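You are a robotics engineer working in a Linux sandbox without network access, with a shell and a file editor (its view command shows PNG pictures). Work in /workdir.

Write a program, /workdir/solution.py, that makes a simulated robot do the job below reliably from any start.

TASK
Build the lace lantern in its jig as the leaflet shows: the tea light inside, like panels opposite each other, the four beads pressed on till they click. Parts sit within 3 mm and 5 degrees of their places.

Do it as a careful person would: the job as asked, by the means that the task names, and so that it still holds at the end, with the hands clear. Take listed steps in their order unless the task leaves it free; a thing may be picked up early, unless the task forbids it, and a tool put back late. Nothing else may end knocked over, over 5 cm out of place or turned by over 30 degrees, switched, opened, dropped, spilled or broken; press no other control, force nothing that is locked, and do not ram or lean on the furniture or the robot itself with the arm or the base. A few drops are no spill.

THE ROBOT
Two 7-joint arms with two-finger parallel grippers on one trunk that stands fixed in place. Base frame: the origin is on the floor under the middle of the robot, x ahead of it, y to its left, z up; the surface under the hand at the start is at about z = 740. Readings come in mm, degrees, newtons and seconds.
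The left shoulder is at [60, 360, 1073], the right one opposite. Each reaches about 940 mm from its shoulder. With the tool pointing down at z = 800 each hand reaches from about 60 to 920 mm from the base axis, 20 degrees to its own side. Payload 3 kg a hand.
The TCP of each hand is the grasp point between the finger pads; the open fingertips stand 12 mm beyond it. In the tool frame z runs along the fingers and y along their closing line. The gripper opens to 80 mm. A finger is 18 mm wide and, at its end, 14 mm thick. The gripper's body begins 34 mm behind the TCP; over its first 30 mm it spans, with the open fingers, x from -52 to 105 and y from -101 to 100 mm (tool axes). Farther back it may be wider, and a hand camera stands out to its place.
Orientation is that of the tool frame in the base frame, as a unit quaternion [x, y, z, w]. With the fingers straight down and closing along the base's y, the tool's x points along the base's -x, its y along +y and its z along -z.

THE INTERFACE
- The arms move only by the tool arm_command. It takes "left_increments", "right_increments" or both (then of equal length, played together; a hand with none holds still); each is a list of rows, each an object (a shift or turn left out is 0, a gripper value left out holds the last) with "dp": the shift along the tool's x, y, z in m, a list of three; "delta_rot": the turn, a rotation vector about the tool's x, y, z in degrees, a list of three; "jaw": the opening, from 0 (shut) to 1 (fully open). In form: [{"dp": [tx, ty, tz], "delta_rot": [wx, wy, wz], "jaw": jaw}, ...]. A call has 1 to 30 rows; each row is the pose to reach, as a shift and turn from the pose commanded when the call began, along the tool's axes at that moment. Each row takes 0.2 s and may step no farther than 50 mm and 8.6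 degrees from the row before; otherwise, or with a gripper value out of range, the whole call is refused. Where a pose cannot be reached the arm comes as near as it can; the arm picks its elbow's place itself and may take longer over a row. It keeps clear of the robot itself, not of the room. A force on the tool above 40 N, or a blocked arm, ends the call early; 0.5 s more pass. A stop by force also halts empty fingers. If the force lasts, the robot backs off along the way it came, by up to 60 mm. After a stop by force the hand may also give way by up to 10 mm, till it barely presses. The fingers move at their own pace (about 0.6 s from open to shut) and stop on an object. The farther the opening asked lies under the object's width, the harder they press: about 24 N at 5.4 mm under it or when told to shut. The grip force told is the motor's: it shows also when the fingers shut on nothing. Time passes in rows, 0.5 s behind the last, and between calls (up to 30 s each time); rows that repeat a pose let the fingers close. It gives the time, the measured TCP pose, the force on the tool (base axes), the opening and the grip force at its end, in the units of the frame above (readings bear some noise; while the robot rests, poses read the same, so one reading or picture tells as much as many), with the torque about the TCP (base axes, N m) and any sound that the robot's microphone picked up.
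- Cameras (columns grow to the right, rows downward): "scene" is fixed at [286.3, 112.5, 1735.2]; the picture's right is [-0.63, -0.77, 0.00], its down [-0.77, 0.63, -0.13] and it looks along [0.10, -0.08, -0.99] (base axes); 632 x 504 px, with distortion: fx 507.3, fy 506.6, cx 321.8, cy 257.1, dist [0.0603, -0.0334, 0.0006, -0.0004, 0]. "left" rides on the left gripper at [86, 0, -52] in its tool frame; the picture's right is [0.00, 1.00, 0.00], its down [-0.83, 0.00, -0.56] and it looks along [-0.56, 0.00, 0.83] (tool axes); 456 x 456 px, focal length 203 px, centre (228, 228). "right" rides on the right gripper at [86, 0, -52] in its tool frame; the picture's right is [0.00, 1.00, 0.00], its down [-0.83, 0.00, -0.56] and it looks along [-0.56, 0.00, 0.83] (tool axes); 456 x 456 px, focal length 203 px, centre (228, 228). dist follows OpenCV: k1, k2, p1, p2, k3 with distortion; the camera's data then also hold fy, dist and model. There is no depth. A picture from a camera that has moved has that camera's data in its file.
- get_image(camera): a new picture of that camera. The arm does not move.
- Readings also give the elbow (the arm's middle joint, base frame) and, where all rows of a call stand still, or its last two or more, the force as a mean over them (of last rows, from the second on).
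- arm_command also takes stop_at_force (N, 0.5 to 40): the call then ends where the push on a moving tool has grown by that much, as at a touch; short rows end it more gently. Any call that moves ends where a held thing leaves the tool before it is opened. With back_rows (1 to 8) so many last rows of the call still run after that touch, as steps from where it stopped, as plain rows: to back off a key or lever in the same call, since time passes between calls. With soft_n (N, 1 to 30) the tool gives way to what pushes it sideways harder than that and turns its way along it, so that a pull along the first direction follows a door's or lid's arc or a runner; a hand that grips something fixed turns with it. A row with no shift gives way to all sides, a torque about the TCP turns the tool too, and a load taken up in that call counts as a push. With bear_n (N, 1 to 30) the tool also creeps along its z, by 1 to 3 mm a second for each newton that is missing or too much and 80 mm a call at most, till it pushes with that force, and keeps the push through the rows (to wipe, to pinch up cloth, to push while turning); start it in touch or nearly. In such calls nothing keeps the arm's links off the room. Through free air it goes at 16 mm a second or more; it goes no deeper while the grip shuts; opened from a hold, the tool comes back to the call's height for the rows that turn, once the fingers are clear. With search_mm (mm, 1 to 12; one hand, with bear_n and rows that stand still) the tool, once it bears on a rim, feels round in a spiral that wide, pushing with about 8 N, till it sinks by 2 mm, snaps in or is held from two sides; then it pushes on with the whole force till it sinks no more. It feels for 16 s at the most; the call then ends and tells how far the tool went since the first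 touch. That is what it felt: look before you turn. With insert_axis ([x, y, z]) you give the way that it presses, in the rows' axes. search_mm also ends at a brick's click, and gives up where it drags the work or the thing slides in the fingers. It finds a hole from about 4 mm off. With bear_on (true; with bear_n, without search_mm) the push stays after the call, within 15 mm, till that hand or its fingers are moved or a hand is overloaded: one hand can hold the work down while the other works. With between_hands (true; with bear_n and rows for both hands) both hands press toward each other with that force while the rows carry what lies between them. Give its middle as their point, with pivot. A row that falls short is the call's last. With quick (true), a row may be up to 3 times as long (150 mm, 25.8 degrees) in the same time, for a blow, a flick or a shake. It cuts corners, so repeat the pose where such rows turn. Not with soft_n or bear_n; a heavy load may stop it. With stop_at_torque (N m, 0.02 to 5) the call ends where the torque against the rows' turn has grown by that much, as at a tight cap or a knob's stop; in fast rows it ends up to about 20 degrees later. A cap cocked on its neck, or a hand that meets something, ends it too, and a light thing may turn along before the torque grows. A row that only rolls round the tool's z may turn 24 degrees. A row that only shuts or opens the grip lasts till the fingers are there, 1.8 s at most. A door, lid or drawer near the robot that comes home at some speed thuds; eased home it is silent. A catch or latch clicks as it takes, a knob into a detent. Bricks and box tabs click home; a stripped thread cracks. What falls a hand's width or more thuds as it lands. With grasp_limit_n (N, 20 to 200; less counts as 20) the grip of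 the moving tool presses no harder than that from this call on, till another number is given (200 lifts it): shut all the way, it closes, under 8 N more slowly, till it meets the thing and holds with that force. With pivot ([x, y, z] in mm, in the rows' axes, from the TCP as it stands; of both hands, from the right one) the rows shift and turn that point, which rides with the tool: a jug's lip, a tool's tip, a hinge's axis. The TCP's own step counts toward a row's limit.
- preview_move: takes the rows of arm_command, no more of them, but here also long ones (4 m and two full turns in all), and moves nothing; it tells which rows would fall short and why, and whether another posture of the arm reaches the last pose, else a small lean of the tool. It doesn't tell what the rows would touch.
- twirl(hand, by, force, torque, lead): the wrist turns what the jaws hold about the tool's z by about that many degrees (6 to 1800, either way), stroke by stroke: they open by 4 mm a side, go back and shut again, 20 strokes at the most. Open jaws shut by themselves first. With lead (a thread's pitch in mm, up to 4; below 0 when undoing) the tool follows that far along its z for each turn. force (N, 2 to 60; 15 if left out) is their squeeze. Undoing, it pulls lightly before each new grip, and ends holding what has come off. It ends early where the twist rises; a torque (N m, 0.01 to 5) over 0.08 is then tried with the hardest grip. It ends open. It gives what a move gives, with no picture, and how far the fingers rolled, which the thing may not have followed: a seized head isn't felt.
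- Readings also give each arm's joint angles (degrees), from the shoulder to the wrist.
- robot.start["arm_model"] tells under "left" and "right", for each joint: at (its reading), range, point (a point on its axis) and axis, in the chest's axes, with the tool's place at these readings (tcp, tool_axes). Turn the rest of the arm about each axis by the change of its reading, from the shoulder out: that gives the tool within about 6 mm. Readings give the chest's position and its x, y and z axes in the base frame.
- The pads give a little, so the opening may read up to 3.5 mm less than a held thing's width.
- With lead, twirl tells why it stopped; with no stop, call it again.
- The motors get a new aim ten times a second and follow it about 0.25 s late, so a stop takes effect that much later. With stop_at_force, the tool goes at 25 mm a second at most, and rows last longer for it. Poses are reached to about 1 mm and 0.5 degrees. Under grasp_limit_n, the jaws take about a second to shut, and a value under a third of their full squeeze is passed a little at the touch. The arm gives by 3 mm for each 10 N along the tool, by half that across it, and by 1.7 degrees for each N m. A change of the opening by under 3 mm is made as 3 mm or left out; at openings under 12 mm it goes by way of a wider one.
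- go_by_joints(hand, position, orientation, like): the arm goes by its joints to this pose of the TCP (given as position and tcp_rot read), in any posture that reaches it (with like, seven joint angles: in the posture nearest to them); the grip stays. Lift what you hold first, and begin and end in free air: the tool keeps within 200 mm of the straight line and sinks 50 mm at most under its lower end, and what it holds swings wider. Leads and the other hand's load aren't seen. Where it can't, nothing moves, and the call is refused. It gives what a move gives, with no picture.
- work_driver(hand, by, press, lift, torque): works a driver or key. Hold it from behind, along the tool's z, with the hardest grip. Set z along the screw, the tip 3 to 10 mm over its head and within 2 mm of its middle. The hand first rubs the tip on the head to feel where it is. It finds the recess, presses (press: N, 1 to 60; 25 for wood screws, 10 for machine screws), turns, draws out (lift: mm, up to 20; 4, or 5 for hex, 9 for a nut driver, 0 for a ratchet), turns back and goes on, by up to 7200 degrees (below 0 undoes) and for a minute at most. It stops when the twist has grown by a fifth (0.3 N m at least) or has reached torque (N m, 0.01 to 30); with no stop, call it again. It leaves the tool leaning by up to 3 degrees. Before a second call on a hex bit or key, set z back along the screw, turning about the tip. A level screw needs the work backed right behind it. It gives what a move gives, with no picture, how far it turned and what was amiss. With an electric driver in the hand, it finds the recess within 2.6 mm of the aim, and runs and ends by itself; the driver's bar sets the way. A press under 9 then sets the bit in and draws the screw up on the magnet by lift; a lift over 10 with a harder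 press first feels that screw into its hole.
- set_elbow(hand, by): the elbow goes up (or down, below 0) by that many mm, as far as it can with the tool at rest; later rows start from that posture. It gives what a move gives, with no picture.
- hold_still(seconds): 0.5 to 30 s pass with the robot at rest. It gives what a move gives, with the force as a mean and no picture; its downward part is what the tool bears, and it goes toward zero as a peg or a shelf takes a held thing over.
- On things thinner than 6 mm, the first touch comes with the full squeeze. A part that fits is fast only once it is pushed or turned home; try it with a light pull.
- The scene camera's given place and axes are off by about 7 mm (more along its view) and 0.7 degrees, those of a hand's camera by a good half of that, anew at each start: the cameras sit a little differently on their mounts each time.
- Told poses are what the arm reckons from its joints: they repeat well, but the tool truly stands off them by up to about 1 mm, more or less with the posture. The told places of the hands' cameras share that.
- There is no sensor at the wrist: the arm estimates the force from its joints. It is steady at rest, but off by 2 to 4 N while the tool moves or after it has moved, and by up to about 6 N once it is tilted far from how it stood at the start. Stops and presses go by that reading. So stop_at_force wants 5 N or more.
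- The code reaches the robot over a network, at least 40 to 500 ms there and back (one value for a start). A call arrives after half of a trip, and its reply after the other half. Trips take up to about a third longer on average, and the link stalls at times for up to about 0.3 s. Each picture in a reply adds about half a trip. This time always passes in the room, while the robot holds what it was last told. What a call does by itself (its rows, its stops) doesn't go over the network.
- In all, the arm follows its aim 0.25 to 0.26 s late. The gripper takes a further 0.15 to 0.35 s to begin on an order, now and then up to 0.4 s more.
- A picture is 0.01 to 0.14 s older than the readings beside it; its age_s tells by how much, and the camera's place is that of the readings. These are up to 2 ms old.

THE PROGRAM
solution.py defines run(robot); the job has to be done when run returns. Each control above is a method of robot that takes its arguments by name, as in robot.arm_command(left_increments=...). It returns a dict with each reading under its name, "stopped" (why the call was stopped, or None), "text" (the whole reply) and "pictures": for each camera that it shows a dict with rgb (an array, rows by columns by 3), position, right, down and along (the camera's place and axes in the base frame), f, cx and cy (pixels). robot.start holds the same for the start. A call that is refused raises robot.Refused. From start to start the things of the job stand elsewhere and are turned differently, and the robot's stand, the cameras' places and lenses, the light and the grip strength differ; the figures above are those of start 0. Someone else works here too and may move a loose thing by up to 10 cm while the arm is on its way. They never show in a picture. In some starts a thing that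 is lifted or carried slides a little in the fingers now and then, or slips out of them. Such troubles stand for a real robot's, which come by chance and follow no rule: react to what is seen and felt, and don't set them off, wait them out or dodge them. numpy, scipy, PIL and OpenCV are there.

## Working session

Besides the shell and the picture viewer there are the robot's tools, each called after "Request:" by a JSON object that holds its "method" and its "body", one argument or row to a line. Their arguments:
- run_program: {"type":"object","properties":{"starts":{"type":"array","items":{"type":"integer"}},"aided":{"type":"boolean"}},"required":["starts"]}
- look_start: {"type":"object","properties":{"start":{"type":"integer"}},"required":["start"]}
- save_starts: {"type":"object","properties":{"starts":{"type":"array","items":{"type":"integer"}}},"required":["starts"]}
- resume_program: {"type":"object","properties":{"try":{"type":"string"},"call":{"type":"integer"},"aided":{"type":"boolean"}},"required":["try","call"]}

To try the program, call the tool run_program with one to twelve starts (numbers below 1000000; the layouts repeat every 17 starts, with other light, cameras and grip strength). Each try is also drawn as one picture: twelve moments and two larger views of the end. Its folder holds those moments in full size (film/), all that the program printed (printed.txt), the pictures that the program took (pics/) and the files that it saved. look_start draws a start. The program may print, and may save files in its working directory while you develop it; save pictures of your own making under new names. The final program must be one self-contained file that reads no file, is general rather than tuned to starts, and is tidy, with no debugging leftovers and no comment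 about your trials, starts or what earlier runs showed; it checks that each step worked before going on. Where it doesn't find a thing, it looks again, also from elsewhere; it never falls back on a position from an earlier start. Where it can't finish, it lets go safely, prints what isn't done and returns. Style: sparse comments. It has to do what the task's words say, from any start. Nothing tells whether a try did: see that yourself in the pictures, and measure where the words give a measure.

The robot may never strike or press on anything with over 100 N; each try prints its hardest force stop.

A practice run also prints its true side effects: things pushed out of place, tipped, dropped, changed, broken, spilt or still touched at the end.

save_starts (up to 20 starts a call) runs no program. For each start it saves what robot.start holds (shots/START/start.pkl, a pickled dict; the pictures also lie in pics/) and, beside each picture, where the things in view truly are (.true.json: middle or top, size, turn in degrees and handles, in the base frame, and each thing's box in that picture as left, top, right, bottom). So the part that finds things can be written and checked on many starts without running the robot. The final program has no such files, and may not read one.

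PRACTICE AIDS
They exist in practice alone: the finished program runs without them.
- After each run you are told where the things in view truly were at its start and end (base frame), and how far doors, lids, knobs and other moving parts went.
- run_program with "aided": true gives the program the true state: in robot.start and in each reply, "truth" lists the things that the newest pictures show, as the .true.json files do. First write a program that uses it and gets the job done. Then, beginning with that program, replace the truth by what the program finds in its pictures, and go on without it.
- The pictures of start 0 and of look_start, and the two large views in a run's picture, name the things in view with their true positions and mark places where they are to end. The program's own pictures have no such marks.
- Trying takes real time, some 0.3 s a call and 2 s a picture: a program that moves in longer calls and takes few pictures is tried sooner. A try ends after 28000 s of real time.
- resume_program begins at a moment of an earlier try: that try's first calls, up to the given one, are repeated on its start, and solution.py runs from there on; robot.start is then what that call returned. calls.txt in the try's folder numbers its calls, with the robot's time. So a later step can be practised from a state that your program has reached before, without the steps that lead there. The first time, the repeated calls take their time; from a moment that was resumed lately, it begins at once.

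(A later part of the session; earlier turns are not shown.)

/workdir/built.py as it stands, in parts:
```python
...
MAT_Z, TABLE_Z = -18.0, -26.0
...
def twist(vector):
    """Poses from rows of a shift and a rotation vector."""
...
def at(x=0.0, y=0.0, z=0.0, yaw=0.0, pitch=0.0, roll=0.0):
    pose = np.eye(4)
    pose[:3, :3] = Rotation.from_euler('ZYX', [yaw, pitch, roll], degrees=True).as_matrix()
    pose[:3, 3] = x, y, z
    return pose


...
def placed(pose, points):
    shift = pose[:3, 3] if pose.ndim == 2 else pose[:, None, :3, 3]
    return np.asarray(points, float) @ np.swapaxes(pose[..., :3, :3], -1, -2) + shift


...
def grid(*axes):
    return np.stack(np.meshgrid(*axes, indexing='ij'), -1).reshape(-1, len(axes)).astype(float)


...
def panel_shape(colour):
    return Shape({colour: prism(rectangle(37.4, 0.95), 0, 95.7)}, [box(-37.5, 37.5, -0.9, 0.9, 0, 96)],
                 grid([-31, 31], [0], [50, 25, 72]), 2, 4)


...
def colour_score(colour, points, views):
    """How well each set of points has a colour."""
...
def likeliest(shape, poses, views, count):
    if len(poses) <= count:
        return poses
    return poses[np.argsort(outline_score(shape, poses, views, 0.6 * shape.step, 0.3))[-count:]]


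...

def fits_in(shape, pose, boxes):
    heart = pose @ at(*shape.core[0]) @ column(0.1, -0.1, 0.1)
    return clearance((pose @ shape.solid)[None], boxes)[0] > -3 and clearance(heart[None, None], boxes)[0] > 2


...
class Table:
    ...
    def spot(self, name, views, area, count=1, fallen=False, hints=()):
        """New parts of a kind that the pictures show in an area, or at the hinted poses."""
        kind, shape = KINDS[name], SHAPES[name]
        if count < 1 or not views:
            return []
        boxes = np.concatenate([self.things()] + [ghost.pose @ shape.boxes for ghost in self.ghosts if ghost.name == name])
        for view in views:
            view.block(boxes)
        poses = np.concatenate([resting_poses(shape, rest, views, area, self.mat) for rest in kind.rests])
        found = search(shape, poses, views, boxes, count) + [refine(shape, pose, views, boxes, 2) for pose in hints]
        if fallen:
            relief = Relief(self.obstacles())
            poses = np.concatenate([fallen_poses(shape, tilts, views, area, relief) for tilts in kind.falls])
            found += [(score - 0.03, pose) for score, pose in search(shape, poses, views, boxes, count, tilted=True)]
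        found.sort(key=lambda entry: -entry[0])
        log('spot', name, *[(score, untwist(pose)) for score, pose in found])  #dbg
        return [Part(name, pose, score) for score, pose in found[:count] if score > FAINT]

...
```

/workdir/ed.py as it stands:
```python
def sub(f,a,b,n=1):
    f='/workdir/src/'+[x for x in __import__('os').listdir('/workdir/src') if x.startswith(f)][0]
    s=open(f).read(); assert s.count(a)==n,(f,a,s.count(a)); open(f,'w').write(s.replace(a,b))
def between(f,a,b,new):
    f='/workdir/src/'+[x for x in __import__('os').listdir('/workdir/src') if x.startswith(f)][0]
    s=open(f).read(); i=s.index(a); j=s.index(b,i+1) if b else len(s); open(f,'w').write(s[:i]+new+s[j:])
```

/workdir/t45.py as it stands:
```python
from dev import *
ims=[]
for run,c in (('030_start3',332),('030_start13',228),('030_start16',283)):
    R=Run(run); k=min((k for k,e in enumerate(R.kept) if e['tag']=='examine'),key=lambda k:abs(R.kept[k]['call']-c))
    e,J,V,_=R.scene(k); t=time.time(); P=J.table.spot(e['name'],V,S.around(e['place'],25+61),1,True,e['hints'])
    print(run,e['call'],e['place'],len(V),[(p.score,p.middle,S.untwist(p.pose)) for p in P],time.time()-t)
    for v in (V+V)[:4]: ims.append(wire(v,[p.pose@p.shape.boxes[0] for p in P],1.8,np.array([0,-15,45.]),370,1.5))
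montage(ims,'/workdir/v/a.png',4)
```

View /workdir/v/a.png

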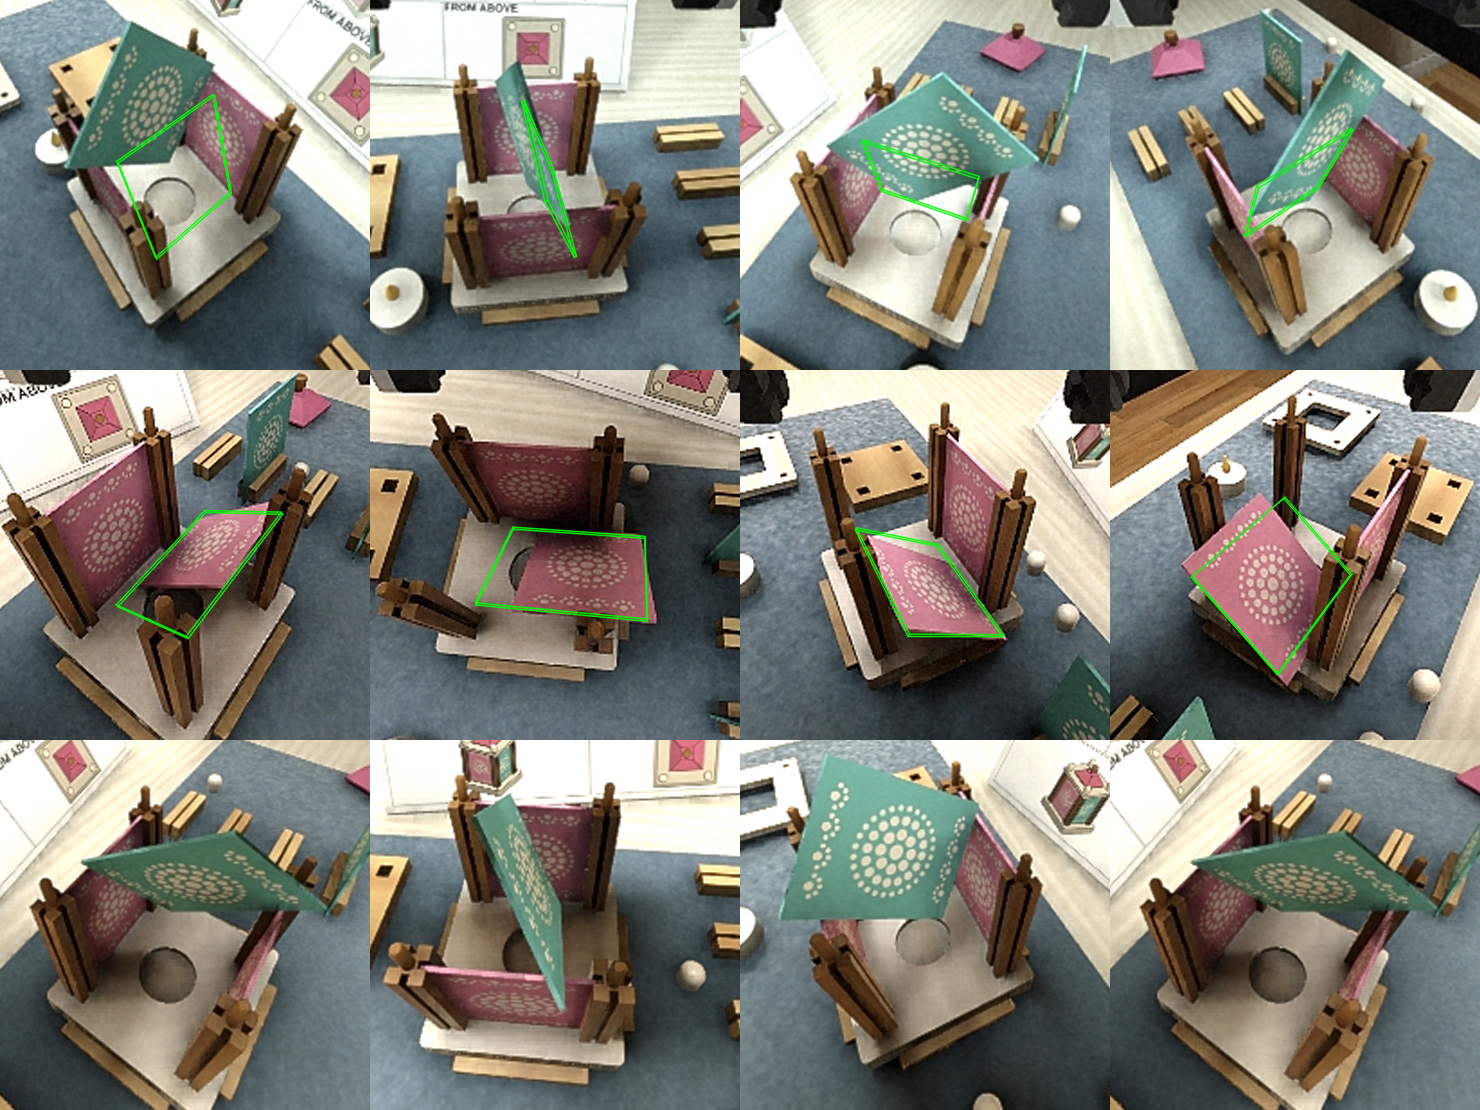

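```bash
cd /workdir && cat > e3.py <<'EOF'
from ed import *
sub('c_',"""def fits_in(""",'''def wedged_poses(shape, views, area):
    """The likeliest poses of a coloured shape that is caught at any height and angle over the area."""
    axes = np.arange(*area[:2], 4), np.arange(*area[2:], 4), np.arange(TABLE_Z, 190, 4)
    cells, random = grid(*axes), np.random.default_rng(0)
    volume = colour_score(shape.colours[0], cells[:, None], views)
    seeds = cells[np.argsort(volume)[-1500:]]
    volume = np.pad(volume.reshape([len(axis) for axis in axes]), 1)
    poses = twist(np.c_[random.choice(seeds, 60000), Rotation.random(60000, random).as_rotvec(degrees=True)]) @ at(*-shape.core[0])
    for spread in (5, 3, 0):
        index = np.clip(np.int32((placed(poses, shape.core) - cells[0]) / 4 + 1.5), 0, np.array(volume.shape) - 1)
        poses = likeliest(shape, poses[np.argsort(volume[tuple(index.T)].sum(0))[-4000:]], views, 400 if spread else 1000)
        if spread:
            poses = np.repeat(poses, 40, 0) @ at(*shape.middle) @ twist(random.normal(0, spread, (16000, 6))) @ at(*-shape.middle)
    return poses


def fits_in(''')
sub('e_',"""            found += [(score - 0.03""","""            if shape.colours[0] != 'pale':
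                poses = np.r_[poses, wedged_poses(shape, views, area)]
            found += [(score - 0.03""")
sub('a_',"grid([-31, 31], [0], [50, 25, 72]), 2, 4)","grid([-31, 31], [0], [50, 25, 72]), 2, 4)")
EOF
python3 e3.py; sed -i 's/for run,c in (.*/for run,c in (("030_start3",332),("030_start13",228),("030_start16",283),("029_start2",391),("030_start12",261),("030_start12",205),("030_start12",344),("030_start9",244)):/; s/for v in (V+V)\[:4\]/for v in V[:2]/; s/,1.8,np/,1.5,np/; s/,370,1.5/,300,1.5/; s/a.png.,4/a.png'"'"',6/; s/np.array(\[0,-15,45.\])/e["place"]+[0,0,30]/' t45.py; python3 t45.py
```

```text
030_start3 333 [-0.4   4.37 38.14] 4 [(np.float64(0.1599498255325049), array([  1.52, -12.68,  44.94]), array([   4.53,  -25.93,   -0.94,    4.68,  -24.79, -174.02]))] 4.692103862762451
030_start13 228 [ -8.03 -33.77   0.  ] 4 [(np.float64(0.31742025074881997), array([ -2.09, -24.06,  27.93]), array([  -2.63,  -71.72,   32.13,  -33.59, -114.39, -105.09]))] 4.062347173690796
030_start16 283 [34.27 -8.21 26.58] 3 [(np.float64(0.26613411614626303), array([ -3.39,   0.68, 116.39]), array([ -35.34,  -20.19,   87.52,  -67.36,  -36.21, -153.21]))] 5.253478288650513
029_start2 391 [33.2  -0.17 13.75] 3 [(np.float64(0.21669445133796536), array([ -2.57, -17.05,  60.54]), array([ 26.61, -15.92,  22.64,  30.59, -28.26, -86.55]))] 3.2516396045684814
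030_start12 261 [55.95 -4.97 53.79] 4 [(np.float64(0.5831958724607811), array([ 53.59, -10.37,  47.91]), array([ 56.77, -10.04,   0.17,  -2.75,  -3.28,  91.81]))] 1.5353927612304688
030_start12 205 [  70.28 -108.38  -18.  ] 4 [(np.float64(0.6034566632879119), array([ 55.29, -20.25,  48.06]), array([ 54.7 , -20.13,   0.22,   0.68,   0.44,  89.58]))] 1.3458561897277832
030_start12 344 [53.45 -9.73 58.12] 4 [(np.float64(0.47560819633439144), array([105.95,   3.27, -15.04]), array([62.49, -0.18,  4.69, 86.1 , 89.44, 59.94]))] 3.0039520263671875
030_start9 244 [ -16.77 -123.44   41.15] 4 [(np.float64(0.6507502606522412), array([  -0.69, -123.92,   37.35]), array([ -28.7 , -128.23,   -1.21,  -43.52,   12.38, -125.44]))] 2.517530918121338
```

View /workdir/v/a.png

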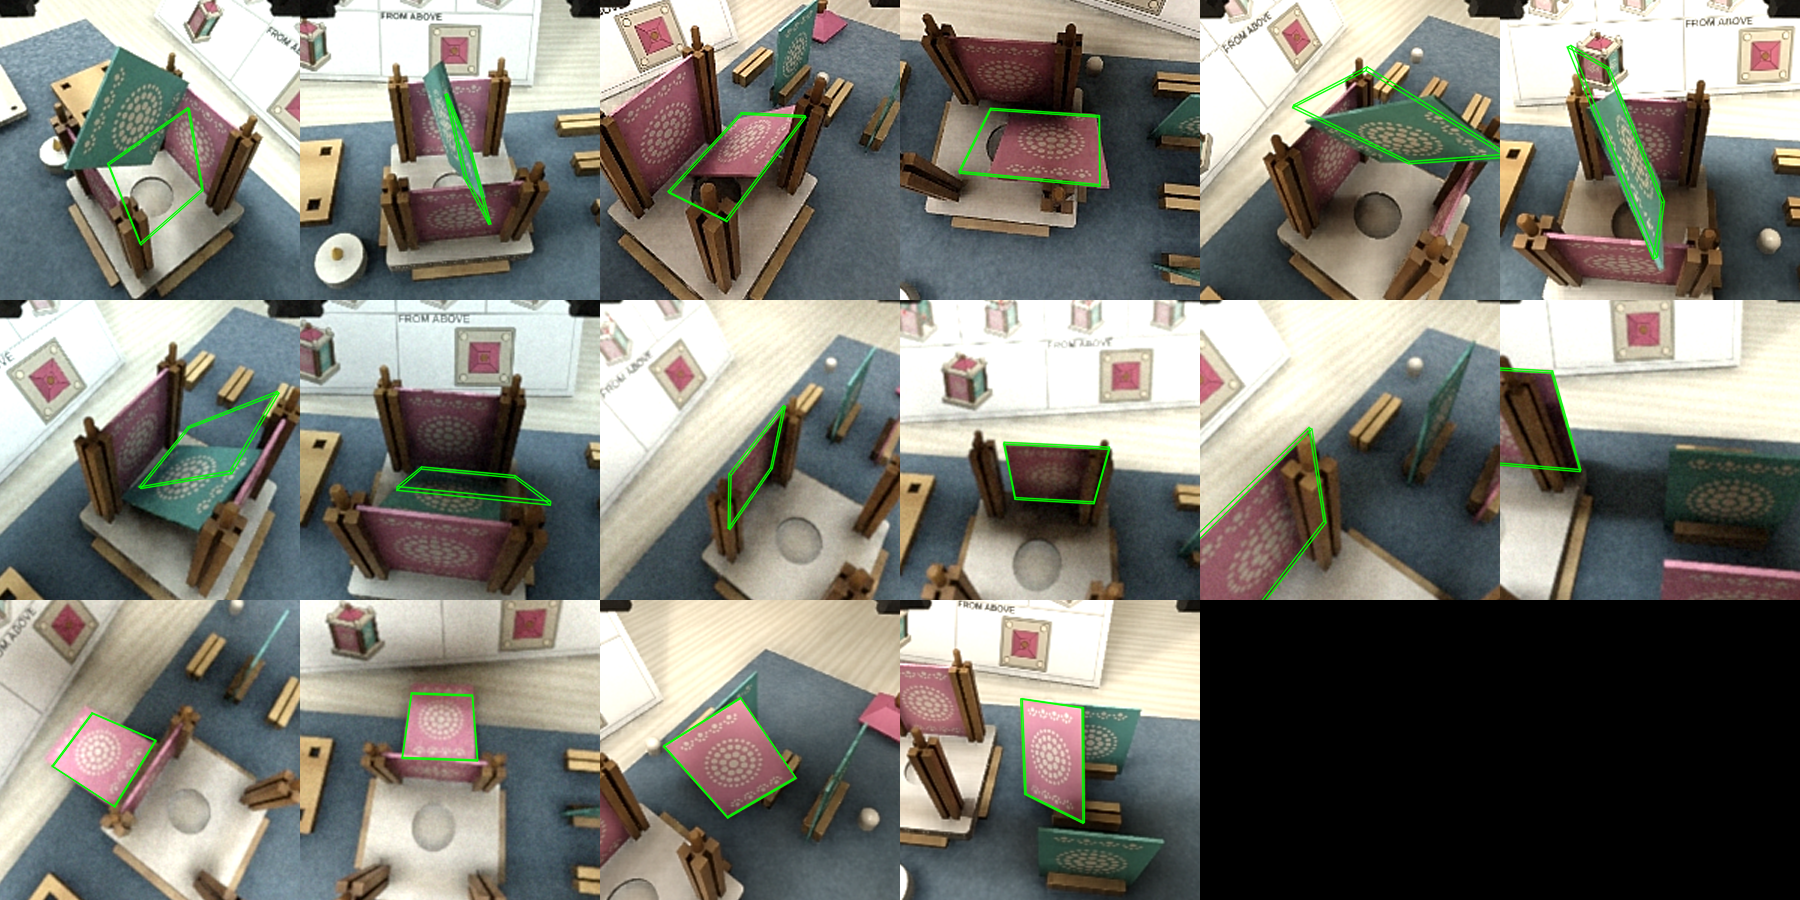

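```bash
cd /workdir; ls; wc -l src/*; cat build.py
```

```text
build.py
built.py
cal0.py
cal11.pkl
calls.py
dev.py
e1.py
e2.py
e3.py
ed.py
lg.py
lib0.py
mock.py
mont.py
o1.txt
o2.txt
old_collect.py
p.out
pics
runs
shim.py
shots
solution.py
src
src_v1
src_v2
src_v3
src_v4
src_v5
src_v6
start0
t1.py
t10.py
t11.py
t12.py
t13.py
t14.py
t15.py
t16.py
t17.py
t2.py
t20.py
t21.py
t3.py
t30.py
t4.py
t40.py
t41.py
t42.py
t43.py
t44.py
t45.py
t5.py
t6.py
t7.py
t8.py
t9.py
t_cal.py
t_col.py
t_shape.py
v
vl.py
x1.py
x_drop.py
x_exp.py
x_restore.py
x_short.py
   268 src/a_geo.py
   280 src/b_see.py
   178 src/c_find.py
   283 src/d_arm.py
   391 src/e_kit.py
   485 src/f_job.py
  1885 total
import sys, glob
src=''.join(open(f).read() for f in sorted(glob.glob('/workdir/src/*.py')))
if 'final' in sys.argv: src=''.join(l for l in src.splitlines(True) if not l.rstrip().endswith('#dbg'))
else: src+=open('/workdir/shim.py').read()+''.join(open(f).read() for f in sys.argv[1:])
compile(src,'solution.py','exec'); open('/workdir/solution.py','w').write(src); print(src.count('\n'),'lines')
```

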